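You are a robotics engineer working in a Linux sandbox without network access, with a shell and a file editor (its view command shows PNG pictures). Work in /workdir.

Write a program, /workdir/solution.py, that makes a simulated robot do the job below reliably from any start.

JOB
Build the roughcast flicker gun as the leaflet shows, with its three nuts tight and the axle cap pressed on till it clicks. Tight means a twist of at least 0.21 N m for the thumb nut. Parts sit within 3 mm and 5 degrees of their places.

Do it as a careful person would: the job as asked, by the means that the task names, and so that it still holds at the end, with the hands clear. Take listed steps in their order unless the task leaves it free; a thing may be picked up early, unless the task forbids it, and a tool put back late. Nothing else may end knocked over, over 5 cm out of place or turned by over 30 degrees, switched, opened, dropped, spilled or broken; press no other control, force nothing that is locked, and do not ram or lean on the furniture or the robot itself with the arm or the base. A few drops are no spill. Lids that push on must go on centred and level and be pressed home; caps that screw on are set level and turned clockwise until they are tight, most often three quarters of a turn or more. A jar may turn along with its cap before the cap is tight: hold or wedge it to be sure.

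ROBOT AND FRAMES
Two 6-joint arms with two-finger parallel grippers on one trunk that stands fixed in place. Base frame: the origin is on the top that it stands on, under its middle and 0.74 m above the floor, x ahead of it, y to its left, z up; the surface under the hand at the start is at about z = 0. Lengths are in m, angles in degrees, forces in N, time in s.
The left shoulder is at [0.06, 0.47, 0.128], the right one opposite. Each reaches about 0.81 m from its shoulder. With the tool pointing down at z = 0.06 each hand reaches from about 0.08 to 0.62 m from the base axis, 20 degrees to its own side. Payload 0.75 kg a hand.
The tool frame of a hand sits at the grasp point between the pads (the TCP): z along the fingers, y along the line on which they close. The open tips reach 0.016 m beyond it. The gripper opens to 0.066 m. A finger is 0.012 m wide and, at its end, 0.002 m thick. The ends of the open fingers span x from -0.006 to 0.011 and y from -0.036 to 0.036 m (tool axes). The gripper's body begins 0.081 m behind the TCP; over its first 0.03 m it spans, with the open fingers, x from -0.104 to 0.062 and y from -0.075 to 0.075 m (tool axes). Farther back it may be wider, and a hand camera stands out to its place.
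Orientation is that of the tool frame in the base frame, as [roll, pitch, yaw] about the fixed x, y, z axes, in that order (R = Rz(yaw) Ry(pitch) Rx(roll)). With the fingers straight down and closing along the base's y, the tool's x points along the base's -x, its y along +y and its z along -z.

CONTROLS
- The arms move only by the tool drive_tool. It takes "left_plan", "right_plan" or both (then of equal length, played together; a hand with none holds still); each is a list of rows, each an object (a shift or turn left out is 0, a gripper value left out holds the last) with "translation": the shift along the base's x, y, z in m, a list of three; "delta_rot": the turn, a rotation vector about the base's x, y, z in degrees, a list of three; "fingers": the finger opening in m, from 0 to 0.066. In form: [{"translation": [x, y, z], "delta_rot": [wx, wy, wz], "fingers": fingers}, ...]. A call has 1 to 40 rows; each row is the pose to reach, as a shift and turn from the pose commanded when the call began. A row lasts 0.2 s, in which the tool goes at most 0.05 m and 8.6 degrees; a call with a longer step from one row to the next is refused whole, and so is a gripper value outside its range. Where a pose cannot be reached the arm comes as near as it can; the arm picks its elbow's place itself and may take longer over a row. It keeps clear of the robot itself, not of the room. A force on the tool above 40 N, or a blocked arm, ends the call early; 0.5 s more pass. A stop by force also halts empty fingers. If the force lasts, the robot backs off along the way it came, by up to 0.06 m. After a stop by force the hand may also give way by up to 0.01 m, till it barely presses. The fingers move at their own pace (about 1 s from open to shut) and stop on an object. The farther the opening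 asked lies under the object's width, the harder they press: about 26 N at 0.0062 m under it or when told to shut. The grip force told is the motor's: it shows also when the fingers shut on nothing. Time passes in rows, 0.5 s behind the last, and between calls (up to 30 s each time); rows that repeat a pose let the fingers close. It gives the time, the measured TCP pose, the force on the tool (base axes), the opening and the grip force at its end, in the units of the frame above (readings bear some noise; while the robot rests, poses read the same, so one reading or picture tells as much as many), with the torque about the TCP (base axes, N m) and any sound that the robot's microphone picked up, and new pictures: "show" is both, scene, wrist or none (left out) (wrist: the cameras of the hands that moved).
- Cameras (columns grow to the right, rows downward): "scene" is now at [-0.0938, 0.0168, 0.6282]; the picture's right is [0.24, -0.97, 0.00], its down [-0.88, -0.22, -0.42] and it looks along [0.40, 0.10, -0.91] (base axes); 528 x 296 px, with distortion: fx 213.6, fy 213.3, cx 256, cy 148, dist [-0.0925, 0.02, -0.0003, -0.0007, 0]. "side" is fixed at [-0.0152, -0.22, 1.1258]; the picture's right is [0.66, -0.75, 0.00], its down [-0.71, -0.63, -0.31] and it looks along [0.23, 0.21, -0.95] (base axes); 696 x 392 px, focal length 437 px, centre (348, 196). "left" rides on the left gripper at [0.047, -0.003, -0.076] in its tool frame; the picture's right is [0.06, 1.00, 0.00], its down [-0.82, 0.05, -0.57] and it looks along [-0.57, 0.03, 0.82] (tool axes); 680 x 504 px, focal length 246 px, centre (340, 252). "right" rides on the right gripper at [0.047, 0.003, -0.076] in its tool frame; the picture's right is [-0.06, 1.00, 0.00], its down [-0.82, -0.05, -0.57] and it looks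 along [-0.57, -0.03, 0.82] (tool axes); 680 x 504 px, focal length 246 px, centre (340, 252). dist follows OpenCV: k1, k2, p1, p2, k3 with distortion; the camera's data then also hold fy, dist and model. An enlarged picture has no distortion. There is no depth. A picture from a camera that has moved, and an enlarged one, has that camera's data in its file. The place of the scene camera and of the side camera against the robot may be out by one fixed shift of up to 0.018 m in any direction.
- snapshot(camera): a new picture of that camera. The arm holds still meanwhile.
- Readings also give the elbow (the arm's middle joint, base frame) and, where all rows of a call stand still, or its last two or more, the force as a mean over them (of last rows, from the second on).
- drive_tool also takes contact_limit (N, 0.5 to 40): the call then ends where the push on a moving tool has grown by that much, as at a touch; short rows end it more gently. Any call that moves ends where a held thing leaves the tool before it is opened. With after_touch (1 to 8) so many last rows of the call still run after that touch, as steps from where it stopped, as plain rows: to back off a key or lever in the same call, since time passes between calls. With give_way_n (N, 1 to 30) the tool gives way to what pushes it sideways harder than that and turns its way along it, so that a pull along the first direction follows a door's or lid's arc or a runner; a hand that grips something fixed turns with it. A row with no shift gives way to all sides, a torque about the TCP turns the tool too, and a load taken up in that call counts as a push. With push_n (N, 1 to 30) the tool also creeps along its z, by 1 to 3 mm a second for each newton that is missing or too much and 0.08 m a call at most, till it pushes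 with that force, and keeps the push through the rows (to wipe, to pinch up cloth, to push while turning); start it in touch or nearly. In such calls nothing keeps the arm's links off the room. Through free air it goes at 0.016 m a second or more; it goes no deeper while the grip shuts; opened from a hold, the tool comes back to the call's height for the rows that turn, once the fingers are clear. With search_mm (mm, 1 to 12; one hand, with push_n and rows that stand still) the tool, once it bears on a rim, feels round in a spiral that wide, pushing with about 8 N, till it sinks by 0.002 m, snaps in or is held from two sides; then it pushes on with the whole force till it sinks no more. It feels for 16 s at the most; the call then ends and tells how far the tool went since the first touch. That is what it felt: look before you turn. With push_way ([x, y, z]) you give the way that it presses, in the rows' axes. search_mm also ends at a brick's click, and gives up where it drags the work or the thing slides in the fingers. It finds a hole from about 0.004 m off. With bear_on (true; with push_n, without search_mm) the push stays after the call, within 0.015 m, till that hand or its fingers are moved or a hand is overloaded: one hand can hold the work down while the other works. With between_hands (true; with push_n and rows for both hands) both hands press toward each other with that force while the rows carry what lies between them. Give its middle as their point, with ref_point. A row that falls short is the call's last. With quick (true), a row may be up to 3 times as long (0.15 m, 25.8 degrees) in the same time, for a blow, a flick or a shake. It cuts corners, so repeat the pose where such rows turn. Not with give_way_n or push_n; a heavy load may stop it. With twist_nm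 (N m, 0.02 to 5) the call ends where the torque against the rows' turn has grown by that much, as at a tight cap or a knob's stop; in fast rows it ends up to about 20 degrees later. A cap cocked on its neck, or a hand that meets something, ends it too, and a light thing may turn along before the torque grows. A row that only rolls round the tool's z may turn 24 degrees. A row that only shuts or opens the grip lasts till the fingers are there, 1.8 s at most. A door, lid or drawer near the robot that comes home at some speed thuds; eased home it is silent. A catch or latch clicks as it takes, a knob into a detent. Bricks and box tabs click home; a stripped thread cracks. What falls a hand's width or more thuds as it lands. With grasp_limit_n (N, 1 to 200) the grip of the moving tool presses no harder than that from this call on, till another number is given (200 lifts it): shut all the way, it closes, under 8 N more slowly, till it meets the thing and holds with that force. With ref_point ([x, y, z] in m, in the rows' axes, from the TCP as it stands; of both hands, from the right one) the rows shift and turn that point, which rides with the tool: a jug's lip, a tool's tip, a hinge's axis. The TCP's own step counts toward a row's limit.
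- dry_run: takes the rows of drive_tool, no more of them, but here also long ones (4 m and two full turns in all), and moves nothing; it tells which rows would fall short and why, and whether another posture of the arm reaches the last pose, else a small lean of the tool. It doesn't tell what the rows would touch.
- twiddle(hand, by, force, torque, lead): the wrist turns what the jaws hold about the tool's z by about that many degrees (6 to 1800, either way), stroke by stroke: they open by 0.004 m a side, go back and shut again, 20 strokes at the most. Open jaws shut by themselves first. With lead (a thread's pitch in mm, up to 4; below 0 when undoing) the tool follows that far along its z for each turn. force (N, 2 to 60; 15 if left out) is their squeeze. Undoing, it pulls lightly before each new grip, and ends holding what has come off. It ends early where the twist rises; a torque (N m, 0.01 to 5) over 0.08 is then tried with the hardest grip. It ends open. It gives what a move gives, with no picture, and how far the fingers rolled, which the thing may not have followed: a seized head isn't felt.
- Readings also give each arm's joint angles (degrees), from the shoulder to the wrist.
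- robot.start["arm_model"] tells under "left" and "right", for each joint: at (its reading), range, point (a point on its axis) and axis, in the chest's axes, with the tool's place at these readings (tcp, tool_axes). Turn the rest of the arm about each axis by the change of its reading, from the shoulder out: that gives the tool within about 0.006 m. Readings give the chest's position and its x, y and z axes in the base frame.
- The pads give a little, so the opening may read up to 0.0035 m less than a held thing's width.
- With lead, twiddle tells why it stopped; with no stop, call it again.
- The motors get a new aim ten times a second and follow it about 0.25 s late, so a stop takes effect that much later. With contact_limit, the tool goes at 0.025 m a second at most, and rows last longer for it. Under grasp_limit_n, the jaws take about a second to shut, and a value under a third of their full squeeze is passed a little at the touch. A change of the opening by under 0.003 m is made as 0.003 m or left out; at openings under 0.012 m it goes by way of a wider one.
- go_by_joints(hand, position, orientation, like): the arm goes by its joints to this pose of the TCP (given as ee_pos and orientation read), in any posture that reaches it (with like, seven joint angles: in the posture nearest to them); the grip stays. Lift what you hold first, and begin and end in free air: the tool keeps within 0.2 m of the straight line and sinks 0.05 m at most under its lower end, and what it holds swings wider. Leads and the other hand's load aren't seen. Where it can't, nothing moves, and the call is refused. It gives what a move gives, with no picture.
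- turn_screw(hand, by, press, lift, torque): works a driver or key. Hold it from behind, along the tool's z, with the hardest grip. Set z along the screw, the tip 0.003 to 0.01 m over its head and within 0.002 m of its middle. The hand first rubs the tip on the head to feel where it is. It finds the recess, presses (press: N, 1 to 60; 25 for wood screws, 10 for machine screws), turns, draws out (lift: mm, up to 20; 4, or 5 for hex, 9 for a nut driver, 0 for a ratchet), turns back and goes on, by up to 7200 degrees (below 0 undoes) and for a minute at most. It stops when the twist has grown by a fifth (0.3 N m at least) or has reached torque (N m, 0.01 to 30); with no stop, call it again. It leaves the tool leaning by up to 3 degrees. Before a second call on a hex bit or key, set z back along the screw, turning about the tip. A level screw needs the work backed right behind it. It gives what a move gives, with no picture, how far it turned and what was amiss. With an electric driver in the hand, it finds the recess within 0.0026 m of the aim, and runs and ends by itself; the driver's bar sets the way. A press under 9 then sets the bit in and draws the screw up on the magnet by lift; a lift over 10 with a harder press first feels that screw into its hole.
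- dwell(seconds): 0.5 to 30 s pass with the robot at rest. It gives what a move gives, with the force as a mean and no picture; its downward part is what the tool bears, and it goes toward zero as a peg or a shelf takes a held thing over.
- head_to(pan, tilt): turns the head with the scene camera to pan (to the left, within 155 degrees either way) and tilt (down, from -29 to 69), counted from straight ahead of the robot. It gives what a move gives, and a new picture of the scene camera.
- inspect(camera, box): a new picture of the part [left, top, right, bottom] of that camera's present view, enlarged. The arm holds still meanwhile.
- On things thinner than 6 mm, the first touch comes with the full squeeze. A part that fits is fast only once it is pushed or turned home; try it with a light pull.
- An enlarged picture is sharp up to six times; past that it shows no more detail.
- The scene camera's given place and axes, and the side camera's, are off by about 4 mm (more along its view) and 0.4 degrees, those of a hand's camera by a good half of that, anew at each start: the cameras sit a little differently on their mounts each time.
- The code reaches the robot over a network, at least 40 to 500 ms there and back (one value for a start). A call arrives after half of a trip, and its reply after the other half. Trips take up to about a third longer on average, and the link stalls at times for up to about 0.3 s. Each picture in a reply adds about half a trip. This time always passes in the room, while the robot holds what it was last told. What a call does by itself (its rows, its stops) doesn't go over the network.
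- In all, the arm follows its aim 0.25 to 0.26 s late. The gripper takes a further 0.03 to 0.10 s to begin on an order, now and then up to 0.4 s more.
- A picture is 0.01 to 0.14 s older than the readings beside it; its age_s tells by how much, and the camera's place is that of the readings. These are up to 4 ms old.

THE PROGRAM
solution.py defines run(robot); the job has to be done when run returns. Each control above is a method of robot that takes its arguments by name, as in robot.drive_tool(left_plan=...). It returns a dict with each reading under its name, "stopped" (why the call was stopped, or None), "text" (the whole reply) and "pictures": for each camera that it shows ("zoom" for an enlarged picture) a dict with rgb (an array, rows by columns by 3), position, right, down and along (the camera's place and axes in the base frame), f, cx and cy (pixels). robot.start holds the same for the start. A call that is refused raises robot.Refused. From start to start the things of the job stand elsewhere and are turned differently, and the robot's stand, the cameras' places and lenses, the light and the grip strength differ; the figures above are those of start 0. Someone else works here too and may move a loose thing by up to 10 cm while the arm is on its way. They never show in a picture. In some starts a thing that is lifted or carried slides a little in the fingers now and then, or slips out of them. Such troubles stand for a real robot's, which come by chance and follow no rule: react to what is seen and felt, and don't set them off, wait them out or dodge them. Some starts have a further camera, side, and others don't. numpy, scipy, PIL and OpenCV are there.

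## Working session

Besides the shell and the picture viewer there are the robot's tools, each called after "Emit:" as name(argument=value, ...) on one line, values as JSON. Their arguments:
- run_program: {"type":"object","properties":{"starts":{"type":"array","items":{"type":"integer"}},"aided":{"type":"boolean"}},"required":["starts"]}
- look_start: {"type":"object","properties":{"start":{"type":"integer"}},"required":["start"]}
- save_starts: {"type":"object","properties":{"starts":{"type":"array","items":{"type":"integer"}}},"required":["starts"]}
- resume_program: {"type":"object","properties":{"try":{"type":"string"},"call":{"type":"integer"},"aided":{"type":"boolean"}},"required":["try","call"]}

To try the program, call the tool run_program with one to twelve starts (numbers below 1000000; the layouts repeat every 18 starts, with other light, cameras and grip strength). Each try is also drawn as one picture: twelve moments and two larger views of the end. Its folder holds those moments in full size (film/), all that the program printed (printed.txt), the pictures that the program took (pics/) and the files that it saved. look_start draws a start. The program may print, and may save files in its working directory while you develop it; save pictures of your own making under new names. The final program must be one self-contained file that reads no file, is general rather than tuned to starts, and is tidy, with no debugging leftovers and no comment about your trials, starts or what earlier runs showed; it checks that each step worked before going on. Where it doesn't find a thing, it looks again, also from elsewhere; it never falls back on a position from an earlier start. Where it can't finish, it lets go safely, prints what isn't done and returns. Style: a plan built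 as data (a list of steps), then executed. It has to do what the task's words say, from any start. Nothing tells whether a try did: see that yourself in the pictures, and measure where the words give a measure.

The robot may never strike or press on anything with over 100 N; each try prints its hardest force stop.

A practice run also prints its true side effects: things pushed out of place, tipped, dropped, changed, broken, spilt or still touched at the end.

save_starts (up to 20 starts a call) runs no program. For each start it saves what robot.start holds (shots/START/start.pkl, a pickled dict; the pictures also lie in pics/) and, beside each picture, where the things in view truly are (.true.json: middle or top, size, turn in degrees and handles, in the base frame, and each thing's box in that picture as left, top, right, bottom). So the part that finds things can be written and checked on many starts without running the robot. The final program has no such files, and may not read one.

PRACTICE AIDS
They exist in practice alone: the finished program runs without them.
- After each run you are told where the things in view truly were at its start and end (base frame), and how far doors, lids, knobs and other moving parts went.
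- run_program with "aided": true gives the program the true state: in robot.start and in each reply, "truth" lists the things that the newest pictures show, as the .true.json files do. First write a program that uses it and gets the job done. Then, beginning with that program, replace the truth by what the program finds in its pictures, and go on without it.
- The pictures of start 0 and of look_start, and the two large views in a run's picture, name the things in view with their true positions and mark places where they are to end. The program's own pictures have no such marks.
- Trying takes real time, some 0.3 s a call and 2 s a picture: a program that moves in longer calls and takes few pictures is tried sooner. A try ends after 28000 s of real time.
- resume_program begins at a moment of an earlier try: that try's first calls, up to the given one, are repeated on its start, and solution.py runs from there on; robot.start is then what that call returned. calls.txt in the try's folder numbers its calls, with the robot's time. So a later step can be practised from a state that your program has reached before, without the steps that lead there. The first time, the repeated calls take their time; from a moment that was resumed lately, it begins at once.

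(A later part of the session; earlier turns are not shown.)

```bash
cd /workdir && cat src/i_worker.py
```

```text
# ---------------------------------------------------------------- looking, taking and letting go

GATE = np.array([0.9, 1.0, 0.8, 0.9, -0.9, 1.2])
FULL_GRIP, LIGHT_GRIP = 200, 14
STANDS = [(STAND, shift(*at[:2])) for at in SHOULDER.values()]


def apart(kind, a, b):
    """How far two poses of a part differ: the shift, and the turn as far as it shows."""
    middle = SHAPES[kind].middle
    spin = wrap(yaw_of(inv(a) @ b), GRIPS[kind].symmetry) if GRIPS[kind].symmetry > 30 else 0
    return norm(apply(a, middle) - apply(b, middle)), max(abs(spin), tilt_of(inv(a) @ b))


class Worker:
    """Finds parts, takes them and puts them down. `held` tells for an arm what it holds, and where in its tool frame."""

    def __init__(self, robot):
        self.rig = Rig(robot)
        self.arms, self.held = list(self.rig.arms.values()), {}
        self.bench = Bench(self.arms, [Thing('post', np.eye(4))], [high for _, high in TABLE])

    def part(self, arm):
        return arm.tool @ self.held[arm][1]

    def carry(self, arm, pose):
        """The tool's pose that brings what it holds to a pose."""
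        return pose @ inv(self.held[arm][1])

    def load(self, arm):
        """The points that ride on an arm's tool."""
        if arm not in self.held:
            return hand_points(arm.width)
        thing, place = self.held[arm]
        return np.r_[hand_points(arm.width), apply(place, thing.shape.skin[::3])]

    def covers(self, arm, *ignored):
        for holder, (thing, _) in self.held.items():
            thing.pose = self.part(holder)
        return arm.body() + [t.body for t in self.bench.things if t not in ignored and t.kind not in ('post', 'leaflet')]

    def travel(self, arm, goal):
        """Goes round everything to a pose or a posture."""
        goal = arm.flaws.solve(goal) if goal.ndim == 2 else goal
        arm.regain()
        arm.play(self.bench.space(arm).route(arm.goal, goal, self.load(arm)), 45, rest=1)

    def park(self, *arms):
        for arm in arms:
            if abs(arm.goal - self.rig.rest(arm.side)).max() > 1:
                self.travel(arm, self.rig.rest(arm.side))

    def rise(self, arm):
        """Draws the hand and its load up, clear of the gun if they are near it."""
        tool, points = arm.tool, apply(arm.tool, self.load(arm))
        near = points[norm(points[:, :2] - self.bench.frame.pose[:2, 3], axis=1) < 130]
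        height = max(AXLE_TOP + 12 - near[:, 2].min(initial=np.inf), 120 - tool[2, 3], 15)
        goal = shift(z=height) @ tool
        if arm not in self.held:
            goal = arm.leant(shift(*-tool[:3, 2] * 10) @ shift(z=-10) @ goal)
        arm.move(goal, 15, free=False, rest=1)

    def look_around(self):
        self.park(*self.arms)
        self.locate_gun(self.arms[0])
        survey(self.rig.overview(), self.bench.things, STANDS)

    def search(self, kind):
        """Looks for a part from the hands, first at the places that the head cannot see."""
        bodies = STANDS + [t.body for t in self.bench.things]
        spots = table_points(20).reshape(-1, 3) + (0, 0, 5)
        reach = np.min([norm(spots[:, :2] - at[:2], axis=1) for at in SHOULDER.values()], 0)
        spots = spots[(reach > GUARD_RADIUS) & (reach < 680) & (norm(spots, axis=1) > 70)]
        worth = 1.03 - np.mean([self.rig.head_view(self.rig.lens).clear(spots + d, bodies) for d in circle(10, 0, n=4)], 0)
        worth *= np.where((abs(spots[:, :2] - (350, 0)) < (290, 470)).all(1), 1, 0.05)
        places = []
        for arm, x, y, swing in itertools.product(self.arms, range(100, 600, 80), range(-80, 681, 80), (-50, 0, 50)):
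            q = self.rig.posture(arm.side, x, y, 215, swing, 10 if x < 400 else 25)
            if q[2] > 30 and self.bench.space(arm).gap(q, hand_points(OPEN)) >= 20:
                view = arm.glance(q)
                seen = view.clear(spots, bodies + arm.jaws(arm.flaws.tool(q), OPEN), 20)
                places.append((arm, q, seen & (unit(view.pose[:3, 3] - spots)[:, 2] > 0.72)))
        for _ in range(10):
            if self.bench.all('loose', kind):
                return
            arm, q, seen = max(places, key=lambda place: worth @ place[2])
            worth[seen] *= 0.02
            self.park(*(other for other in self.arms if other is not arm))
            arm.grip(OPEN)
            self.travel(arm, q)
            survey(arm.overview(), self.bench.things, STANDS + arm.jaws())
            TRACE('search', kind, arm.side, arm.tool)
        raise Trouble('no %s is to be seen' % kind)

    def sight(self, arm, thing, doubt, spot=None, wide=None, rivals=()):
        """Fits a thing in a wide picture of the hand's camera and in one enlarged on it, or on a spot of it.

        Rivals are other poses that it may have. What is loose has to rest on the table.
        """
        views, covers, doubt = [wide or arm.look()], self.covers(arm, thing), np.array(doubt)

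        def seek():
            near, far = (fit(thing.shape, thing.pose, doubt * k, views, covers, spot) for k in (1, 3))
            return far if far.merit > near.merit + 0.05 else near

        def rating(found):
            return found.merit - 0.15 * (thing.state == 'loose') * abs(thing.shape.bottom(found.pose) - thing.shape.bottom(thing.pose))

        rough = seek()
        points = thing.shape.hull if spot is None else np.r_[circle(14, -10), circle(14, 8)] + spot
        points = apply(rough.pose if rough.likely else thing.pose, points)
        if views[0].shows(points).mean() > 0.3:
            views.append(arm.look(points))
        if thing.kind == 'hood':
            views.append(self.rig.head_look(points))
        found = best_of(seek(), fit(thing.shape, rough.pose, np.minimum(doubt, 6 * rough.spread + 0.3), views, covers, spot))
        for pose in rivals if thing.state == 'loose' or not found.sure else ():
            for spread in (3, 3, 3, 6, 6, doubt[5]), (1, 1, 1, 1.5, 1.5, doubt[5] / 2):
                other = fit(thing.shape, pose, spread, views, covers)
                pose = other.pose
            if other.sure and rating(other) > rating(found) + 0.08:
                found = other
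        TRACE('sight', thing, found, views, covers)
        return found

    def locate_gun(self, arm):
        """Lets the head see whether the gun has slid, and seeks it on the whole table if it is gone."""
        gun = self.bench.all('fitted')
        mark, covers = (self.bench.all('fitted', 'plate') + [self.bench.frame])[0], self.covers(arm, *gun)

        def near(pose, *doubts):
            for d in doubts:
                riders = [(t.shape, pose @ inv(mark.pose) @ t.pose) for t in gun if t is not mark]
                found = fit(mark.shape, pose, (d, d, 0.3, 0.05, 0.05, d / 1.5), [view], covers + riders)
                pose = found.pose
            return found

        view = self.rig.head_look(apply(mark.pose, mark.shape.hull))
        found = best_of(near(mark.pose, 2), near(mark.pose, 8, 2))
        TRACE('sight', mark, found, [view], self.covers(arm, mark))
        if not found.likely:
            view, rests = self.rig.overview(), [upright(0, 0, mark.pose[2, 3], yaw) for yaw in ANY_WAY]
            finds = [near(T, 5, 2) for T in itertools.islice(scan(view, mark.kind, rests, 5, [], covers), 3)]
            found = best_of(found, *(f for f in finds if f.sure and f.seen > 0.4))
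            TRACE('gun sought', found.pose, found.merit, found.seen)
        if found.likely:
            self.bench.shift_gun(mark.pose, found.pose)

    def take(self, hold):
        arm, thing, spec = hold.arm, hold.thing, GRIPS[hold.thing.kind]
        self.park(*(other for other in self.arms if other is not arm))
        thing.pose = hold.pose
        arm.grip(min(spec.width + 26, OPEN))
        self.travel(arm, hold.backing @ thing.pose @ hold.grip)
        standing = 4, 4, 0.8, 0.4, 0.4, YAW_DOUBT.get(thing.kind, 3)
        found = self.sight(arm, thing, (3, 3, 3, 2, 2, standing[5]) if thing.fallen else standing, rivals=thing.tumbles())
        if not found.likely:
            self.bench.things.remove(thing)
            raise Trouble('the %s is not where it was' % thing.kind)
        spin = yaw_of(inv(hold.pose) @ found.pose)
        thing.pose = found.pose @ turn('z', wrap(spin, spec.symmetry) - spin)
        if max(apart(thing.kind, hold.pose, found.pose)) > 9:
            raise Moved('the %s has moved' % thing.kind)
        tool = thing.pose @ hold.grip
        arm.move(shift(*hold.backing[:3, 3] * 0.4) @ tool, 12)
        arm.move(tool, 8, free=False, rest=1)
        miss = untwist(inv(tool) @ arm.tool)[:3]
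        if abs(miss[0]) > 2.5 or abs(miss[2]) > 2.5:
            arm.move(tool @ shift(*-np.clip(miss, -6, 6)), 8, free=False, rest=1)
        TRACE('at grip', miss, untwist(inv(tool) @ arm.tool))
        if norm((arm.tool - tool)[:3, 3]) > 6.5:
            raise Trouble('the hand does not get to the %s' % thing.kind)
        arm.grip(0, grasp_limit_n=FULL_GRIP)
        TRACE('shut', arm.width, untwist(inv(tool) @ arm.tool))
        if not -4.5 < arm.width - spec.width < 4.5:
            arm.grip(min(max(arm.width, spec.width) + 20, OPEN))
            raise Trouble('the fingers did not close on the %s' % thing.kind)
        thing.state, self.held[arm] = 'held', (thing, inv(arm.tool) @ thing.pose)
        arm.move(shift(z=LIFT) @ tool, 12, rest=1)
        if thing.shape.bottom(hold.pose) > 20:
            self.rise(arm)
        self.inspect_held(arm)

    def inspect_held(self, arm, wide=None):
        thing, place = self.held[arm]
        if arm.width < GRIPS[thing.kind].width - 6:
            raise Lost('the %s is not in the hand' % thing.kind)
        pads = arm.tool @ shift(*PAD)
        swung = [pads @ turn('y', angle) @ shift(*-PAD) @ place for angle in range(-48, 49, 12)]
        found = self.sight(arm, thing, (1.5, 1.5, 1.5, 2, 2, GRIPS[thing.kind].play), wide=wide, rivals=swung)
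        if not found.likely:
            raise Trouble('the %s is not seen in the hand' % thing.kind)
        self.held[arm] = thing, inv(arm.tool) @ found.pose
        TRACE('in hand', arm.width, untwist(inv(place) @ self.held[arm][1]))

    def release(self, arm, pose, state):
        thing = self.held.pop(arm)[0]
        thing.pose, thing.state = pose, state
        arm.grip(GRIPS[thing.kind].width + 12)

    def put_down(self, arm, place):
        """Puts the held part on the table."""
        thing = self.held[arm][0]
        self.travel(arm, self.carry(arm, shift(z=30) @ place))
        with contextlib.suppress(Trouble):
            self.inspect_held(arm)
        arm.move(self.carry(arm, shift(z=10) @ place), 8, free=False)
        arm.move(self.carry(arm, shift(z=-3) @ place), 4, free=False, rest=1)
        self.release(arm, place, 'loose')
        self.rise(arm)
        found = self.sight(arm, thing, (2, 2, 1, 0.5, 0.5, GRIPS[thing.kind].play), rivals=thing.tumbles())
        if found.likely:
            thing.pose = found.pose

    def free_hands(self):
        """Brings both arms to rest with nothing in them."""
        for arm in self.arms:
            if abs(arm.goal - self.rig.rest(arm.side)).max() > 1:
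                self.rise(arm)
            if arm in self.held:
                self.put_down(arm, self.bench.place_for(arm, *self.held[arm], self.load(arm)))
        self.park(*self.arms)
```

```bash
cd /workdir && cat src/b_parts.py src/d_arm.py src/h_grips.py
```

```text
# ---------------------------------------------------------------- the kit and the hand

ROD_A, ROD_B, ROD_C, PIN_D = (-85.2, 75.0), (19.0, 71.1), (80.1, -73.6), (59.0, 12.1)
BASE_TOP, PIN_TOP, THREAD_END, ROD_TOP, SHAFT_TOP, AXLE_TOP = 4.0, 115.2, 117.0, 137.2, 160.0, 169.0
PITCH = 1.25
OUTLINE = np.concatenate([polar(r, np.arange(a, b + 1, 15)) + at for at, r, a, b in (
    (ROD_A, 19.9, 90, 195), ((0, 0), 76, 210, 255), (ROD_C, 13.8, 270, 360),
    ((81.8, 30), 12.1, 0, 60), (ROD_B, 13.8, 60, 90))])
HOOD_WALL = np.r_[polar(66.1, np.linspace(75, 270, 27)), [(40, -66.1), (80, -66.1)]]


def rod(at, radius, top, tip, taper, foot=BASE_TOP):
    return lathe([(0, foot), (radius, foot), (radius, top - taper), (tip, top), (0, top)], at, 16)


def keyed_hub(radius, height):
    return [square(14.8, 0), circle(radius, 0), circle(radius, height), square(14.8, height)]


def taper(*sections):
    """A loft through rectangles (x0, x1, y0, y1, z), z rising."""
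    rings = [level([(x0, y0), (x1, y0), (x1, y1), (x0, y1)], z) for x0, x1, y0, y1, z in sections]
    return [np.tile(rings[0].mean(0), (4, 1))] + rings + [np.tile(rings[-1].mean(0), (4, 1))]


RODS = [rod((0, 0), 4, AXLE_TOP, 2.55, 2.2), rod(PIN_D, 3, PIN_TOP, 1.58, 4.6)] + [
    rod(at, 4, ROD_TOP, 3.05, 1.8) for at in (ROD_A, ROD_B, ROD_C)]
SHAPES = {
    'frame': Shape([slab(OUTLINE, 0, BASE_TOP)] + RODS),
    'shaft': Shape([[circle(4.6, 0), circle(13, 0), circle(13, 3), square(13.6, 3), square(13.6, 155.8),
                     circle(4.6, 155.8)]]),
    'wheel': Shape([keyed_hub(16, 18), tube(51, 16, 0, 8, n=24)], drawn=1),
    'spacer': Shape([tube(15, 10.3, 0, 12, n=24)]),
    'handle': Shape([lathe([(4.55, 0), (12, 0), (14.7, 28), (15.6, 56.3), (14.7, 84.6), (12, 112.6), (4.55, 112.6)],
                           n=24)]),
    'bar': Shape([tube(6.8, 3.4, 0, 111, n=24)]),
    'hood': Shape([strip(HOOD_WALL, 1.8, 0, 113)] + [tube(7.5, 4.7, 0, 113, at, 16) for at in (ROD_B, ROD_C)]),
    'plate': Shape([slab(OUTLINE, 0, 4), tube(18, 10.7, 4, 26, n=24)] + [
        lathe([(4.8, 0), (5.3, 0), (5.3, 4.01), (4.8, 4.02)], at, 16) for at in (ROD_A, ROD_B, ROD_C)]),
    'nut': Shape([lathe([(4.45, 0), (8, 0), (8, 4), (14, 4), (14, 14), (4.45, 14)], n=12)]),
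    'rod': Shape([rod((0, 0), 4, ROD_TOP, 3.05, 1.8, 121)]),
    'axle': Shape([rod((0, 0), 4, AXLE_TOP, 2.55, 2.2, SHAFT_TOP)]),
    'crank': Shape([keyed_hub(15.05, 16), box(13, 73, -7.85, 7.85, 0, 7.4),
                    lathe([(0, 7.4), (6, 7.4), (6, 13.8), (10.9, 18.8), (10.9, 46), (9.4, 50), (0, 50)], (65.6, 0), 20)]),
    'cap': Shape([lathe([(0, 12), (4, 12), (4, 0), (10, 0), (10, 13), (6, 15), (0, 16)], n=24)]),
    'rack': Shape([box(-27.5, 27.5, -100, 100, 0, 14)] + [lathe([(0, 14), (3, 14), (3, 44), (0, 44)], (0, y), 8)
                                                       for y in (-65, 0, 65)], drawn=1),
    'leaflet': Shape([taper((0, 8, -212, 212, 0), (149, 157, -212, 212, 257))], gap=8),
    'post': Shape([lathe([(0, 0), (52, 0), (52, 62), (34, 70), (34, 110), (0, 120)], n=16),
                   taper((-24, 24, -24, 24, 110), (-150, -100, -24, 24, 500))], gap=8),
}

FINGER = (-28, 33, 7, 28, -55), (-22.5, 19.5, 5.9, 23, -40), (-1.6, 8.1, 0, 2, 16)
FINGER_FOOT = -24, 24, -4, 30, -81, -55
FINGERS = (Shape([taper(*FINGER), box(*FINGER_FOOT)], drawn=1),
           Shape([taper(*[(x0, x1, -y1, -y0, z) for x0, x1, y0, y1, z in FINGER]),
                  box(*FINGER_FOOT[:2], -FINGER_FOOT[3], -FINGER_FOOT[2], *FINGER_FOOT[4:])], drawn=1))
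PALM = Shape([box(-27, 27, -78, 78, -112, -79), box(24, 65, -15, 15, -98, -68), box(-35, 35, -39, 39, -215, -112),
              taper((-78, -24, -33, 33, -143), (-115, -24, -33, 33, -110), (-107, -82, -33, 33, -80))], gap=7)
THROAT = Shape([box(-18, 18, -18, 18, -72, -70)], gap=4)
LIMB = Shape([box(-38, 38, -38, 38, -30, 330)])
STAND = Shape([lathe([(0, 0), (112, 0), (112, 22), (75, 70), (75, 190), (0, 190)], n=12)])
# ---------------------------------------------------------------- the arms

UPPER_ARM, FOREARM, HAND, ELBOW_SET = 305.9, 300.0, 199.7, 11.22
SHOULDER = {'left': np.array([60, 470, 128.0]), 'right': np.array([60, -470, 128.0])}
MOUNT = {'left': twist((47, -2.9, -75.75, -28.08, -26.46, 83.64)),
         'right': twist((47, 2.9, -75.6, -26.88, -28.54, 90.23))}
JOINT_LOW, JOINT_HIGH = np.array([-175, -104, 2, -175, 5, -175]), np.array([175, 70, 178, 175, 126, 175])
FRICTION = np.array([(0.27, 0.22, 0.1, 0.13, 0.15, 0.38), (-0.27, -0.15, -0.5, -0.13, -0.05, -0.33)])
SAG = np.array([(0, 1.45, 1.0, 0, 0.35, 0), (0, 0.48, 0.75, 0, 0.1, 0)])
LEANING = np.array([turn('y', -tilt) for tilt in np.arange(0, 45, 0.5)])
OPEN = 66.0


def links(side, q):
    """The elbow, the wrist and the tool's pose for the joint angles of an ideal arm."""
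    base = shift(*SHOULDER[side]) @ turn('z', q[0])
    elbow = base @ turn('y', q[1] + ELBOW_SET) @ shift(z=UPPER_ARM)
    wrist = elbow @ turn('y', q[2] - ELBOW_SET) @ shift(z=FOREARM)
    return elbow[:3, 3], wrist[:3, 3], wrist @ turn('z', q[3]) @ turn('y', q[4]) @ turn('z', q[5]) @ shift(z=HAND)


def chain(side, q):
    return links(side, q)[2]


def joints(side, T):
    """The joint angles of an ideal arm for tool poses; NaN where they are out of reach."""
    x, y, z = np.moveaxis(T[..., :3, 3] - HAND * T[..., :3, 2] - SHOULDER[side], -1, 0)
    reach, waist, lean = np.sqrt(x * x + y * y + z * z), np.arctan2(y, x), np.arctan2(np.hypot(x, y), z)
    with np.errstate(invalid='ignore'):
        upper = lean - np.arccos((UPPER_ARM ** 2 + reach ** 2 - FOREARM ** 2) / (2 * UPPER_ARM * reach))
        fore = lean + np.arccos((FOREARM ** 2 + reach ** 2 - UPPER_ARM ** 2) / (2 * FOREARM * reach))
    cw, sw, cf, sf = np.cos(waist), np.sin(waist), np.cos(fore), np.sin(fore)
    back = np.stack([cw * cf, sw * cf, -sf, -sw, cw, 0 * cw, cw * sf, sw * sf, cf], -1).reshape(x.shape + (3, 3))
    M = back @ T[..., :3, :3]
    q = np.stack([waist, upper, fore - upper, np.arctan2(M[..., 1, 2], M[..., 0, 2]),
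                  np.arccos(np.clip(M[..., 2, 2], -1, 1)), np.arctan2(M[..., 2, 1], -M[..., 2, 0])], -1)
    return np.degrees(q) + (0, -ELBOW_SET, ELBOW_SET, 0, 0, 0)


def burden(q):
    """The arm's own weight on each joint, roughly from 0 to 1."""
    upper, fore = np.radians(q[..., 1] + ELBOW_SET), np.radians(q[..., 1] + q[..., 2])
    roll, pitch = np.radians(q[..., 3]), np.radians(q[..., 4])
    hand = np.sin(fore) * np.cos(pitch) + np.cos(fore) * np.sin(pitch) * np.cos(roll)
    none = 0 * hand
    return np.stack([none, np.sin(upper) + 0.55 * np.sin(fore) + 0.1 * hand, np.sin(fore) + 0.2 * hand, none, hand, none], -1)


def span(*postures):
    """Roughly how far the hand goes through these postures."""
    return norm(np.diff(postures, axis=0) * (9.5, 9.5, 7.5, 3.5, 4, 2), axis=1).sum()


def sweep(side, a, b, shares):
    """Postures between two others: the first three joints go evenly, and the tool keeps its lean as it swings."""
    tools = [chain(side, a + (b - a) * s) for s in np.linspace(0, 1, 7)]
    swing = wrap(np.diff([np.degrees(np.arctan2(T[1, 1], T[0, 1])) for T in tools])).sum()
    rest = untwist(inv(turn('z', swing) @ tools[0]) @ tools[-1])[3:]
    poses = []
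    for s in shares:
        T = turn('z', swing * s) @ tools[0] @ twist(np.r_[0, 0, 0, rest * s])
        T[:3, 3] = links(side, a + (b - a) * s)[1] + HAND * T[:3, 2]
        poses.append(T)
    return joints(side, np.array(poses))


def pointing(heading, tilt=0.0):
    """A tool that points down, leant by tilt toward heading. With tilt above 0 its camera is underneath."""
    return turn('z', heading) @ turn('y', 180 - tilt)


def camera_pose(picture):
    T = shift(*np.array(picture['position']) * 1000)
    T[:3, :3] = Rotation.from_matrix(np.c_[picture['right'], picture['down'], picture['along']]).as_matrix()
    return T


class Flaws:
    """How an arm differs from its readings: joint offsets, sag, the camera's seat and the arm's stand."""
    DOUBT = np.array([3.0] * 6 + [0.4, 0.6, 0.2] + [2.0] * 3 + [0.25] * 3 + [4, 4, 1.5, 0.4, 0.4])
    USUAL = np.array([0.0] * 6 + [0.1, -0.5, 0] + [0] * 11)

    def __init__(self, side, values=USUAL):
        self.side, self.values = side, np.array(values)
        self.mount = twist(values[9:15]) @ MOUNT[side]
        self.stand = shift(*SHOULDER[side]) @ twist([*values[15:], 0]) @ shift(*-SHOULDER[side])

    def bend(self, q):
        return self.values[:6] + burden(q) * (0, *self.values[6:8], 0, self.values[8], 0)

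    def tool(self, q):
        return self.stand @ chain(self.side, q + self.bend(q))

    def camera(self, q):
        return self.tool(q) @ self.mount

    def solve(self, T):
        q = joints(self.side, inv(self.stand) @ T)
        return q - self.bend(q - self.bend(q))


class Arm:
    """One arm: true poses from its readings, and moves that allow for the friction in its joints."""

    def __init__(self, rig, side):
        self.rig, self.side, self.flaws = rig, side, Flaws(side)
        self.offset, self.offsets = np.zeros(3), 0
        self.friction, self.rising, self.lost = FRICTION.copy(), np.zeros(6, int), True
        self.read(rig.robot.start)
        self.aim, self.goal = chain(side, self.q), self.q

    def read(self, reply):
        T = shift(*np.array(reply[self.side + '_ee_pos']) * 1000)
        T[:3, :3] = Rotation.from_euler('xyz', reply[self.side + '_orientation'], degrees=True).as_matrix()
        picture = (reply.get('pictures') or {}).get(self.side)
        if picture:
            self.offsets += 1
            self.offset += (T[:3, 3] - self.told(picture)[:3, 3] - self.offset) / self.offsets
        self.q = joints(self.side, shift(*-self.offset) @ T)
        self.width, self.angles = reply[self.side + '_width'] * 1000, list(reply[self.side + '_joint angles'])
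        self.force = np.array(reply[self.side + '_contact_force'])
        self.torque = -T[:3, 2] @ reply[self.side + '_ft_torque']

    def told(self, picture):
        return camera_pose(picture) @ inv(MOUNT[self.side])

    @property
    def tool(self):
        return self.flaws.tool(self.q)

    def jaws(self, tool=None, width=None):
        tool, width = self.tool if tool is None else tool, self.width if width is None else width
        return [(finger, tool @ shift(y=s * width / 2)) for finger, s in zip(FINGERS, (1, -1))]

    def body(self):
        """The fingers, the palm and the forearm, with their poses."""
        forearm = shift(*links(self.side, self.q)[0]) @ turn('z', self.q[0]) @ turn('y', self.q[1] + self.q[2])
        return self.jaws() + [(PALM, self.tool), (LIMB, forearm)]

    def glance(self, q):
        """A blank view as the hand's camera would have it in a posture."""
        lens = self.rig.robot.start['pictures'][self.side]
        return View(np.ones_like(lens['rgb']), self.flaws.camera(q), lens['f'], lens['cx'], lens['cy'])

    def look(self, points=None, box=None):
        """A picture from the hand, enlarged on the points or on a box if there is one."""
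        if points is not None:
            picture = self.rig.enlarge(self.side, self.glance(self.q), points)
        elif box is not None:
            picture = self.rig.call('inspect', camera=self.side, box=box)['pictures']['zoom']
        else:
            picture = self.rig.call('snapshot', camera=self.side)['pictures'][self.side]
        self.q = joints(self.side, self.told(picture))
        return as_view(picture, self.flaws.camera(self.q))

    def overview(self):
        """The table as the hand sees it."""
        size = self.glance(self.q).size
        return from_above([self.look(box=(np.array([x, y, x + 0.53, y + 0.53]) * np.tile(size, 2)).tolist())
                           for x, y in itertools.product((0, 0.47), repeat=2)])

    def lag(self, q):
        """How far each joint ends from its command when it comes falling, and when it comes rising."""
        return self.friction + SAG * burden(q)

    def regain(self):
        """After a stop the commanded pose is not known: this sets it anew. The hand has to be in free air."""
        if self.lost:
            command = self.q - self.lag(self.q).mean(0)
            self.aim, self.goal, self.lost = chain(self.side, command), self.q, False
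            self.rig.call('go_by_joints', hand=self.side, position=(self.aim[:3, 3] / 1000).tolist(),
                          orientation=Rotation.from_matrix(self.aim[:3, :3]).as_euler('xyz', degrees=True).tolist(),
                          like=self.angles)

    def halted(self):
        self.aim, self.goal, self.lost = chain(self.side, self.q - self.lag(self.q).mean(0)), self.q, True

    def send(self, aims, fingers=None, **options):
        """Plays commanded poses, one a row."""
        while aims:
            rows = []
            for aim in aims[:40]:
                spin = Rotation.from_matrix(aim[:3, :3] @ self.aim[:3, :3].T).as_rotvec(degrees=True)
                if norm(spin) > 150:
                    break
                rows.append({'translation': ((aim - self.aim)[:3, 3] / 1000).tolist(), 'delta_rot': spin.tolist()})
            if fingers is not None:
                rows[0]['fingers'] = float(np.clip(fingers, 0, OPEN)) / 1000
            reply = self.rig.call('drive_tool', **{self.side + '_plan': rows}, **options)
            self.aim, aims = aims[len(rows) - 1], aims[len(rows):]
            if reply['stopped']:
                self.halted()
                if 'left the tool' in reply['stopped']:
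                    raise Lost('the %s hand lost what it held' % self.side)
                break
        return reply

    def play(self, path, pace=40.0, free=True, rest=0, **options):
        """Follows joint angles at `pace` mm a row. In free air the end teaches what the joints lag."""
        aims, command, moved = [], joints(self.side, self.aim), np.zeros(6)
        for q in path:
            if np.isnan(q).any():
                raise Trouble('the %s arm cannot reach a pose' % self.side)
            rising = np.where(abs(q - self.goal) > 0.04, q > self.goal, self.rising)
            self.rising, moved = rising, moved * (rising == self.rising) + abs(q - self.goal)
            target = q - self.lag(q)[rising, range(6)]
            bare = untwist(inv(chain(self.side, self.goal)) @ chain(self.side, q))
            count = int(np.ceil(max(norm(bare[:3]) / pace, norm(bare[3:]) / 7.5, abs(q - self.goal).max() / 12, 1e-3)))
            while True:
                steps = [chain(self.side, command + (target - command) * (k + 1) / count) for k in range(count)]
                gaps = np.array([untwist(inv(a) @ b) for a, b in zip([chain(self.side, command)] + steps, steps)])
                if norm(gaps[:, :3], axis=1).max() < 48 and norm(gaps[:, 3:], axis=1).max() < 8.4:
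                    break
                count += 1
            aims, command, self.goal = aims + steps, target, q
        reply = self.send(aims + aims[-1:] * rest, **options)
        if free and reply['stopped']:
            raise Trouble('the %s arm was stopped: %s' % (self.side, reply['stopped']))
        if free and not self.lost:
            self.friction[self.rising, range(6)] += 0.4 * (moved > 0.3) * np.clip(self.q - self.goal, -1, 1)
        return reply

    def line(self, T, start=None, step=15.0):
        """Joint angles along a straight way to a true pose."""
        start = self.flaws.tool(self.goal) if start is None else start
        way, spin = (T - start)[:3, 3], untwist(T @ inv(start))[3:]
        count = int(np.ceil(max(norm(way) / step, norm(spin) / 7, 1e-3)))
        poses = []
        for k in np.arange(1, count + 1) / count:
            poses.append(twist(np.r_[0, 0, 0, spin * k]) @ start)
            poses[-1][:3, 3] = start[:3, 3] + way * k
        return np.clip(self.flaws.solve(np.array(poses)), JOINT_LOW + 1.5, JOINT_HIGH - 1.5)

    def leant(self, T, pivot=0.0):
        """The pose itself if the elbow stays well bent, or else leant toward the shoulder about a point of its axis."""
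        at = shift(*apply(T, (0, 0, pivot)))
        heading = turn('z', np.degrees(np.arctan2(*(at[:3, 3] - SHOULDER[self.side])[1::-1])))
        poses = at @ heading @ LEANING @ inv(at @ heading) @ T
        return poses[np.argmax(np.r_[self.flaws.solve(poses[:-1])[:, 2] > 32, True])]

    def move(self, T, pace=25.0, **options):
        return self.play(self.line(T, step=max(pace, 5)), pace, **options)

    def roll(self, angle, pace=23.5, **options):
        """Turns the wrist alone; above 0 is clockwise for a tool that points down."""
        count = int(np.ceil(abs(angle) / pace))
        rows = [{'delta_rot': (self.aim[:3, 2] * angle * (k + 1) / count).tolist()} for k in range(count)]
        reply = self.rig.call('drive_tool', **{self.side + '_plan': rows}, **options)
        self.aim, self.goal = self.aim @ turn('z', angle), self.goal + (0, 0, 0, 0, 0, angle)
        if reply['stopped']:
            self.halted()
        return reply

    def grip(self, width, **options):
        return self.send([self.aim], fingers=width, **options)


def as_view(picture, pose):
    return View(np.ascontiguousarray(picture['rgb']), pose, picture['f'], picture['cx'], picture['cy'])
# ---------------------------------------------------------------- ways to hold the parts

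Grip = namedtuple('Grip', 'width spots tilts best_tilt symmetry play')
Hold = namedtuple('Hold', 'cost arm thing pose grip backing spin drop')
ROUND = range(0, 360, 15)
LEANS = (-30, -20, -10, 0, 10, 20, 30, 40, 45)
STEEP = (-130, -90, -60, -40, 50, 60, 75, 90, 140)


def around(heights, headings=ROUND):
    """Spots for the fingertips on a part's axis: x, y, z and the heading of the tool."""
    return [(0, 0, z, heading) for z in heights for heading in headings]


GRIPS = {
    'shaft': Grip(13.6, around((95, 115, 135), range(0, 360, 90)), (10, 20, 30, 40), 25, 90, 0.2),
    'wheel': Grip(32, around((10.5,)), LEANS, 5, 90, 2),
    'spacer': Grip(30, around((3,)), LEANS, 5, 15, 0.01),
    'handle': Grip(29, around((85, 65)), (0, 10, 20, 30, 45), 20, 15, 0.01),
    'bar': Grip(13.6, around((99, 85)), LEANS[3:], 15, 15, 0.01),
    'hood': Grip(1.8, [(*polar(66.1, a), 93, a + s) for a in range(165, 271, 15) for s in (90, 270)], LEANS, 0, 360, 2),
    'plate': Grip(36, around((9,)), LEANS, 5, 360, 2),
    'nut': Grip(27, around((3,), range(15, 360, 30)), LEANS, 0, 30, 3),
    'crank': Grip(30, around((8,)), LEANS, 5, 360, 2),
    'cap': Grip(20, around((4,)), LEANS, 0, 15, 0.01),
}


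def grip_pose(spot, tilt):
    """The tool in a part's frame, with the lowest corner of its fingers at the spot's height."""
    t = np.radians(tilt)
    return shift(*spot[:3]) @ shift(z=5 * abs(np.cos(t)) + 5 * abs(np.sin(t))) @ pointing(spot[3], tilt) @ shift(*-PAD)


def raised(T, heights):
    return np.array([shift(z=h) @ T for h in heights])


def strain(arm, poses):
    """How awkward these tool poses are for an arm; infinite where it cannot take them."""
    q = arm.flaws.solve(np.asarray(poses))
    if not ((q > JOINT_LOW + 3) & (q < JOINT_HIGH - 2)).all() or q[:, 2].min() < 24 or np.ptp(q, axis=0).max() > 60:
        return np.inf
    over = np.maximum([(45 - q[:, 2]) / 12, (35 - q[:, 4]) / 15, (abs(q[:, 5]) - 120) / 50, (-50 - q[:, 1]) / 30], 0)
    return ((over ** 2).sum(0) + (q[:, 3] / 45) ** 2 + abs(q[:, 5]) / 400).max()


Step = namedtuple('Step', 'name action kind at seat guide top mouths wiggle', defaults=[None] * 6 + [4])
HOVER, LIFT = 24.0, 50.0


class Bench:
    """What is known of the table, and plans for taking the parts and placing them."""

    def __init__(self, arms, things, walls):
        self.arms, self.things, self.walls = arms, things, walls
        self.rng = np.random.default_rng(0)

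    def all(self, state, kind=None):
        return [t for t in self.things if t.state == state and kind in (None, t.kind)]

    @property
    def frame(self):
        return self.all('fitted', 'frame')[0]

    def space(self, arm, *ignored):
        return Space(arm, [t for t in self.things if t not in ignored and t.state != 'held'], self.walls)

    def seat(self, step, spin=0.0):
        """Where a part is to end. What goes on the shaft follows the shaft."""
        frame = self.frame.pose
        if step.guide != 'shaft':
            return upright(*apply(frame, (*step.at, 0))[:2], step.seat, yaw_of(frame) + spin)
        top = self.all('fitted', 'shaft')[0].pose @ shift(z=SHAFT_TOP - BASE_TOP)
        return upright(*top[:2, 3], step.seat, yaw_of(frame) + wrap(yaw_of(top) - yaw_of(frame), 90) + spin)

    def shift_gun(self, old, new):
        """Slides the frame and all that is on it over the table, as some pose on it is seen to have changed."""
        spin = yaw_of(new @ inv(old))
        change = upright(*(new - turn('z', spin) @ old)[:2, 3], 0, spin)
        for thing in self.all('fitted'):
            thing.pose = change @ thing.pose

    def choose(self, thing, seat, top, whim=0.0):
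        """The best hold to take a thing, carry it over the height `top` and lower it toward a seat, or None.

        Whim adds chance to the choice, so that a hold that has failed need not come again.
        """
        spec, rise = GRIPS[thing.kind], top + HOVER - seat[2, 3]
        drops = np.r_[np.arange(0, rise - HOVER, 6), rise - 10, rise + 10]
        open_hand, tight_hand = hand_points(min(spec.width + 26, OPEN)), hand_points(spec.width + 4)
        spaces = {arm: (self.space(arm, thing), self.space(arm)) for arm in self.arms}
        poses, tilts, leeway = [thing.pose], spec.tilts, 18
        if thing.fallen:
            tilts, leeway = STEEP, 18 if top > PIN_TOP else 60
            if thing.kind in ('handle', 'bar', 'spacer'):
                poses.append(thing.pose @ shift(z=thing.shape.high[2]) @ turn('x', 180))

        def grip(end, spot, tilt):
            """The tool in the part's frame, drawn back as far as the fingertips would else scrape the table."""
            T = grip_pose(spot, tilt)
            return T @ shift(z=-np.clip(1.3 * (2.5 - FINGERS[0].bottom(poses[end] @ T)), 0, 7))

        def take_strain(arm, end, spot, tilt):
            tool = poses[end] @ grip_pose(spot, tilt)
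            return strain(arm, raised(tool, (0, LIFT))) if tilt_of(tool) > 115 else np.inf

        @functools.cache
        def put_strain(arm, spot, tilt):
            return strain(arm, raised(seat @ grip_pose(spot, tilt), (max(rise - 100, 0), rise + 10)))

        @functools.cache
        def take_room(arm, end, spot, tilt):
            tool, (others, everything) = poses[end] @ grip(end, spot, tilt), spaces[arm]
            for reach in (45, 65, 85, 110) if apply(tool, open_hand)[:, 2].min() > 0.5 else ():
                back = unit((0, 0, 1) - tool[:3, 2]) * reach
                if everything.gap(arm.flaws.solve(shift(*back) @ tool), open_hand) > 9:
                    way = [shift(*back * k / 3) @ tool for k in range(3)] + [shift(z=LIFT) @ tool]
                    gap = min(others.gap(q, open_hand) for q in arm.flaws.solve(np.array(way)))
                    return (((20 - gap) / 9) ** 2 if gap > 3 else np.inf), shift(*back)
            return np.inf, None

        @functools.cache
        def put_room(arm, spot, tilt):
            reached = np.inf
            for drop, q in zip(drops[::-1], arm.flaws.solve(raised(seat @ grip_pose(spot, tilt), drops[::-1]))):
                if spaces[arm][0].gap(q, tight_hand, 6) < 2.8:
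                    break
                reached = drop
            return (reached / 25 if reached <= max(min(rise - HOVER - 20, 75), 0) else np.inf), reached

        options, best = [], None
        for arm, end, spot, tilt in itertools.product(spaces, range(len(poses)), spec.spots, tilts):
            first = take_strain(arm, end, spot, tilt) + ((tilt - spec.best_tilt) / leeway) ** 2 + whim * self.rng.random()
            for spin in range(0, 360, spec.symmetry) if first < np.inf else ():
                turned = (*spot[:3], (spot[3] + spin) % 360)
                options.append((first + put_strain(arm, turned, tilt), arm, end, spot, turned, tilt))
        for cost, arm, end, spot, turned, tilt in sorted(options, key=lambda o: o[0]):
            least = best.cost if best else np.inf
            if cost >= least:
                break
            if cost + put_room(arm, turned, tilt)[0] < least:
                (a, backing), (b, drop) = take_room(arm, end, spot, tilt), put_room(arm, turned, tilt)
                if cost + a + b < least:
                    best = Hold(cost + a + b, arm, thing, poses[end], grip(end, spot, tilt), backing, turned[3] - spot[3], drop)
        return best

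    def spare_places(self, thing, lying=False):
        """Free poses on the table for a thing, those within easy reach first."""
        spec, points = GRIPS[thing.kind], thing.shape.skin[::3]
        others = cKDTree(np.concatenate([t.points for t in self.things if t is not thing])[:, :2])
        yaws = yaw_of(self.frame.pose) + (np.arange(0, 360, 45) if lying or spec.symmetry == 360 else np.zeros(1))
        options = []
        for x, y, yaw in itertools.product(range(120, 521, 40), range(-280, 281, 40), yaws):
            pose = upright(x, y, 0, yaw) @ (LOOKS[thing.kind].lying if lying else np.eye(4))
            room = others.query(apply(pose, points)[:, :2], distance_upper_bound=70)[0].min()
            if room > 25:
                options.append((np.hypot(x - 220, y / 1.5) - 3 * min(room, 70), pose))
        return [pose for _, pose in sorted(options, key=lambda o: o[0])]

    def place_for(self, arm, thing, place, load):
        """A spare place on which an arm can stand the thing that it holds, or else lay it."""
        space = self.space(arm)
        for lying in (False, True)[:1 if LOOKS[thing.kind].lying is None else 2]:
            for spare, spin in itertools.product(self.spare_places(thing, lying), range(0, 360, GRIPS[thing.kind].symmetry)):
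                tools = raised(spare @ turn('z', spin) @ inv(place), (2, 40))
                if strain(arm, tools) < 2 and all(space.gap(q, load) > 8 for q in arm.flaws.solve(tools)):
                    return spare @ turn('z', spin)
        raise Trouble('there is no room to put the %s down' % thing.kind)

    def detour(self, thing, step, later, limit, whim):
        """A hold and a spare place that bring a thing to where the bench `later` has a hold for its step.

        None if there are none, or if the two holds together would be no better than one that costs `limit`.
        """
        best, least = None, limit - 1.5
        for lying in (False, True)[:1 + thing.fallen]:
            found = 0
            for place in () if best else self.spare_places(thing, lying)[:60]:
                double = Thing(thing.kind, place)
                then = Bench(self.arms, [t for t in later.things if t is not thing] + [double], self.walls)
                second = then.choose(double, then.seat(step), step.top)
                first = second and second.cost < least and self.choose(thing, place, place[2, 3] + 10, whim)
                if first:
                    found += 1
                    if first.cost + second.cost < least:
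                        best, least = (first, place @ turn('z', first.spin)), first.cost + second.cost
                if found == 4:
                    break
        return best

    def ahead(self, steps):
        """The bench as it will be after these steps."""
        later = Bench(self.arms, [t for t in self.things if t.state != 'loose' or all(s.kind != t.kind for s in steps)], self.walls)
        for step in steps:
            later.things.append(Thing(step.kind, later.seat(step)))
            later.things[-1].state = 'fitted'
        return later
```

```bash
cd /workdir && grep -n "STATE\|TROUBLE" runs/035_start31/trace.txt | head -40; cat dev/t.sh; grep -n "STATE s2[0-3]" runs/035_start44/trace.txt
```

```text
2:70 128s STATE s0 70
12:91 204s STATE s1 91
28:115 261s STATE s2 115
44:138 304s STATE s3 138
60:162 354s STATE s4 162
76:186 407s STATE s5 186
92:210 454s STATE s6 210
108:236 509s STATE s7 236
111:241 522s TROUBLE third spacer the spacer is not where it was
130:283 595s STATE s8 283
146:306 635s STATE s9 306
157:346 720s TROUBLE handle the handle has moved
162:354 733s TROUBLE handle the fingers did not close on the handle
187:453 946s TROUBLE handle no handle is to be seen
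212:552 1200s TROUBLE handle no handle is to be seen
225:609 1310s TROUBLE handle the handle is not where it was
238:666 1420s TROUBLE handle the handle is not where it was
251:723 1539s TROUBLE handle the handle is not where it was
264:780 1645s TROUBLE handle the handle is not where it was
278:780 1645s STATE crash 780
# dev/t.sh run from to : trace lines by call number
awk -v a=$2 -v b=$3 '$1>=a && $1<=b' /workdir/runs/$1/trace.txt | sed -E 's/ +/ /g; s/\[ /[/g' | cut -c1-${4:-170}
429:784 1420s STATE s20 784
450:814 1465s STATE s21 814
```

```bash
cd /workdir && dev/t.sh 035_start31 306 460 200; echo; dev/t.sh 035_start44 784 900 150 | head -90
```

```text
306 635s sight#56 wheel <371.9 36.0 97.6 y97.6 t0.1> d [0. 0.3 0.6 0. 0.1 -0.2] m 0.66/0.64 seen 0.61
306 635s seated fourth wheel (0.66 0.23) 1.30
306 635s STATE s9 306
308 642s sight#57 frame <372.4 35.9 0.0 y-82.2 t0.0> d [-0.7 -0.3 -0. 0. -0. 0. ] m 0.83/0.82 seen 0.73
323 642s survey#58 gone new missing ['handle']
329 670s survey#59 gone new missing ['handle']
329 670s search handle right <500.9 -320.2 216.9 y66.3 t154.9>
335 684s survey#60 gone (nut <143.9 12.7 0.0 y0.9 t0.0>) new missing ['handle', 'nut']
335 684s search handle right <339.1 -79.6 216.0 y101.0 t170.0>
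342 703s survey#61 gone new (handle <430.1 446.6 30.0 y174.6 t90.3>) missing ['nut']
342 703s search handle left <340.7 239.8 213.6 y10.3 t170.3>
342 703s == handle left 5.67 <430.1 446.6 30.0 y174.6 t90.3> <-6.8 0.0 101.0 y0.0 t130.0> 315 0.00
346 720s sight#62 handle <305.2 463.9 40.3 y1.4 t88.2> d [-10.8 5.4 -13.4 -7. -1.6 0. ] m 0.75/0.47 seen 0.10
346 720s TROUBLE handle the handle has moved
346 720s == handle left 5.10 <305.2 463.9 40.3 y1.4 t88.2> <-6.8 0.0 101.0 y0.0 t130.0> 315 0.00
350 725s sight#63 handle <303.3 467.4 42.8 y3.3 t93.0> d [-2.5 3.5 -1.7 -1.8 4.8 -0. ] m 0.63/0.41 seen 0.25
352 730s at grip [0.45 -0.41 0.32] [0.45 -0.41 0.32 0.16 -0.03 -0.26]
353 731s shut 0.00 [-0.15 -0.18 1.53 0.16 0.07 -0.26]
354 733s TROUBLE handle the fingers did not close on the handle
357 740s sight#64 frame <372.4 35.9 -0.0 y-82.2 t0.0> d [-0. 0. -0. 0. -0. -0.] m 0.83/0.81 seen 0.73
372 740s survey#65 gone (handle <303.3 467.4 42.8 y3.3 t93.0>) new (nut <143.9 12.7 0.0 y2.2 t0.0>) missing ['handle']
373 740s sight#66 frame <372.4 35.9 -0.0 y-82.2 t0.0> d [-0. -0. -0. 0. -0. 0.] m 0.83/0.81 seen 0.73
388 740s survey#67 gone new missing ['handle']
394 788s survey#68 gone new missing ['handle']
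394 788s search handle right <501.1 -319.7 215.8 y67.7 t154.6>
400 804s survey#69 gone new missing ['handle']
400 804s search handle right <339.7 -78.1 215.6 y105.6 t169.9>
407 820s survey#70 gone new missing ['handle']
407 820s search handle left <339.5 240.0 213.9 y9.9 t169.9>
413 833s survey#71 gone new missing ['handle']
413 833s search handle left <580.9 320.7 215.3 y-65.1 t155.2>
420 850s survey#72 gone new missing ['handle']
420 850s search handle right <340.0 -320.4 215.1 y79.2 t169.8>
426 868s survey#73 gone new missing ['handle']
426 868s search handle right <579.5 -320.7 215.5 y66.0 t155.2>
433 890s survey#74 gone new missing ['handle']
433 890s search handle left <100.0 159.8 213.6 y-27.1 t170.5>
440 908s survey#75 gone new missing ['handle']
440 908s search handle right <179.6 -480.5 214.5 y-3.1 t170.2>
446 922s survey#76 gone new missing ['handle']
446 922s search handle right <579.5 -240.0 216.0 y74.4 t154.9>
453 946s survey#77 gone new (handle <467.4 508.0 15.7 y74.6 t90.1>) missing []
453 946s search handle left <259.5 479.9 214.2 y53.4 t170.0>
453 946s TROUBLE handle no handle is to be seen
456 959s sight#78 frame <372.4 35.9 0.0 y-82.2 t0.0> d [-0. -0. -0. 0. -0. 0.] m 0.83/0.81 seen 0.73

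784 1420s sight#126 crank <353.8 31.9 144.0 y-86.0 t4.8> d [-0.2 0.1 1. -0.5 4.8 0.9] m 0.64/0.52 seen 0.73
784 1420s seated crank (2.54 4.78) 1.16
784 1420s STATE s20 784
784 1420s == axle cap right 1.69 <440.8 -401.8 -0.0 y0.0 t0.0> <-1.2 -0.7 21.6 y30.0 t160.0> 120 0.00
789 1430s sight#127 cap <440.6 -402.3 -0.1 y-0.0 t0.0> d [-0.2 -0.5 -0.1 0. -0. -0. ] m 0.82/0.75 seen 1.01
791 1438s at grip [-0.03 0.13 1.02] [-0.03 0.13 1.02 -0.07 0.36 -0.12]
792 1439s shut 18.50 [0.89 0.49 2.09 0.17 0.17 -0.31]
795 1441s sight#128 cap <441.7 -400.2 53.2 y0.0 t0.9> d [0.2 0.5 0.5 0.3 0.4 0. ] m 0.69/0.48 seen 0.84
795 1441s in hand 18.50 [0.02 0.54 0.27 0.34 0.38 0. ]
796 1441s sight#129 plate <354.2 31.7 116.9 y-86.7 t0.0> d [-1.9 0.7 -0.1 -0. -0. 0.2] m 0.76/0.74 seen 0.67
799 1449s sight#130 cap <352.1 32.3 193.7 y33.5 t0.2> d [0. -0. -0. -0.1 0. -0. ] m 0.63/0.47 seen 0.84
799 1449s in hand 18.50 [-0.01 -0.02 -0.05 -0.06 0.01 0. ]
800 1449s sight#131 axle <354.3 32.5 -0.9 y-86.7 t0.0> d [-0.8 0.1 -0.9 -0. 0. -0. ] m 0.59/0.52 seen 0.69
802 1453s above [0.27 -0.3 6.81 0.4 0. -0.17]
803 1455s peck [-0.09 -0.53 -6.3 0.19 -0. -0.18] [5.9 8.1 3.4]
804 1456s down [0.03 -0.28 1.7 0.34 -0.26 -0.19] [4.9 7.8 3.7] None
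805 1457s press 4 [-0.3 -0.25 -1.67 -0.08 -0.7 0.24] [5.1 6.6 4.9] 
806 1458s press 8 [-0.22 -0.17 -1.57 0.04 -1.09 0.25] [4.3 5.8 6.5] 
807 1459s press 12 [-0.21 -0.18 -1.56 0.04 -1.39 0.26] [3.2 2.6 7.4] 
808 1460s press 16 [-0.1 -0.1 -1.37 0.06 -1.79 0.27] [2.4 1.8 10.3] 
809 1461s press 20 [-0.15 -0.07 -1.24 0.06 -2.09 0.27] [0.8 -1.4 11.6] 
814 1465s sight#132 cap <353.9 31.7 160.2 y33.3 t0.2> d [-0.7 -0.5 0.2 0.1 -0.1 0. ] m 0.61/0.52 seen 1.00
814 1465s seated axle cap (0.92 0.18) 1.13
814 1465s STATE s21 814
819 1483s press 4 [0.33 0.38 0.51 0. -0.56 -0.15] [7.8 -10.1 4.7] 
820 1484s press 8 [0.55 0.46 0.49 -0.01 -1.17 -0.2 ] [8. -10.9 5.5] 
821 1485s press 12 [0.77 0.51 0.49 -0.02 -1.47 -0.17] [6.1 -9.6 7.2] 
822 1486s press 16 [0.74 0.37 0.57 -0.12 -1.57 -0.16] [4.1 -6.6 10.7] 
823 1488s press 20 [0.96 0.44 0.45 -0.13 -2.17 -0.22] [5. -5.9 11.5] 
824 1489s press 24 [1.09 0.43 0.54 -0.13 -2.67 -0.18] [4.1 -5.6 13.2] 
825 1490s press 28 [1.23 0.42 0.53 -0.14 -3.07 -0.14] [3.6 -4.2 16.2] 
826 1491s press 32 [1.31 0.5 0.51 -0.15 -3.58 -0.21] [1.7 -3. 18.5] 
827 1492s press 36 [1.45 0.48 0.5 -0.15 -3.98 -0.18] [1.4 -1.1 18.8] 
828 1493s press 40 [1.45 0.49 0.5 -0.16 -4.28 -0.15] [0. -1.6 22.5] 
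829 1494s press 44 [1.36 0.44 0.49 -0.16 -4.48 -0.14] [-0.3 0.7 27.1] 
831 1498s TROUBLE press the cap home no click was heard
834 1505s sight#133 plate <354.3 31.6 116.9 y-86.8 t0.0> d [0.9 -0. -0.1 -0. -0. -0. ] m 0.75/0.73 seen 0.67
845 1505s survey#134 gone new missing []
849 1521s press 4 [-0.54 -1.11 0.4 -0.09 -0.57 -0.12] [7.5 -11. 4.6] 
850 1522s press 8 [-0.27 -1.14 0.39 -0.1 -0.87 -0.2 ] [7.2 -10.3 5.6] 
851 1523s press 12 [-0.05 -1.07 0.38 -0.11 -1.37 -0.15] [6.9 -9.9 8. ] 
852 1524s press 16 [0.08 -1.07 0.36 -0.12 -1.87 -0.11] [6.3 -8.2 9.9] 
853 1526s press 20 [0.08 -1.06 0.36 -0.12 -2.07 -0.09] [4.7 -6.4 11.6] 
854 1527s press 24 [0.47 -1.24 0.24 -0.13 -2.78 -0.14] [4.2 -4.6 13.3] 
855 1528s press 28 [0.47 -1.24 0.23 -0.13 -2.88 -0.13] [2.6 -3.4 15.2] 
856 1529s press 32 [0.52 -1.3 0.22 -0.14 -3.38 -0.09] [2.1 -2.9 17.8] 
857 1530s press 36 [0.74 -1.25 0.2 -0.15 -3.98 -0.14] [0.6 -1.4 18.8] 
858 1531s press 40 [0.74 -1.24 0.2 -0.15 -4.28 -0.12] [0.7 -1. 22.3] 
859 1532s press 44 [0.74 -1.24 0.19 -0.15 -4.38 -0.11] [-1. 2.3 23.3] 
861 1536s TROUBLE press the cap home no click was heard
864 1542s sight#135 plate <354.4 31.5 116.9 y-86.7 t0.0> d [0.1 0.1 -0.1 -0. -0. 0. ] m 0.75/0.73 seen 0.67
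875 1542s survey#136 gone new missing []
879 1559s press 4 [-0.53 -1.07 0.02 0.01 -0.67 -0.12] [7.9 -11. 4.3] 
880 1560s press 8 [-0.53 -1.03 0.5 -0. -1.17 -0.08] [6.9 -10.8 6.5] 
881 1561s press 12 [-0.53 -1.01 0.49 -0.01 -1.47 -0.05] [6.3 -8.1 7. ] 
882 1562s press 16 [-0.46 -0.93 0.47 -0.11 -1.87 -0.12] [5.1 -7.4 9.3] 
883 1564s press 20 [-0.32 -0.93 0.47 -0.02 -2.37 -0.08] [4.1 -6.3 9.8] 
884 1565s press 24 [-0.18 -0.93 0.44 -0.13 -2.87 -0.04] [2. -3.7 11.1] 
885 1566s press 28 [-0.18 -0.93 0.44 -0.13 -2.98 -0.13] [4.3 -4.7 14.2] 
886 1567s press 32 [-0.05 -0.93 0.44 -0.04 -3.58 -0.08] [2.8 -3.9 16.6] 
887 1568s press 36 [0.09 -0.94 0.33 -0.05 -3.98 -0.05] [3.6 -2.5 19.6] 
888 1569s press 40 [0.37 -0.99 0.42 -0.05 -4.28 -0.12] [0.6 1.1 20.6] 
889 1571s press 44 [0.45 -0.92 0.41 -0.06 -4.68 -0.09] [1.4 -2.2 23.3] 
891 1574s TROUBLE press the cap home no click was heard
894 1581s sight#137 plate <354.4 31.4 116.9 y-86.7 t0.0> d [0.1 0.1 -0.1 -0. -0. 0. ] m 0.75/0.73 seen 0.67
```

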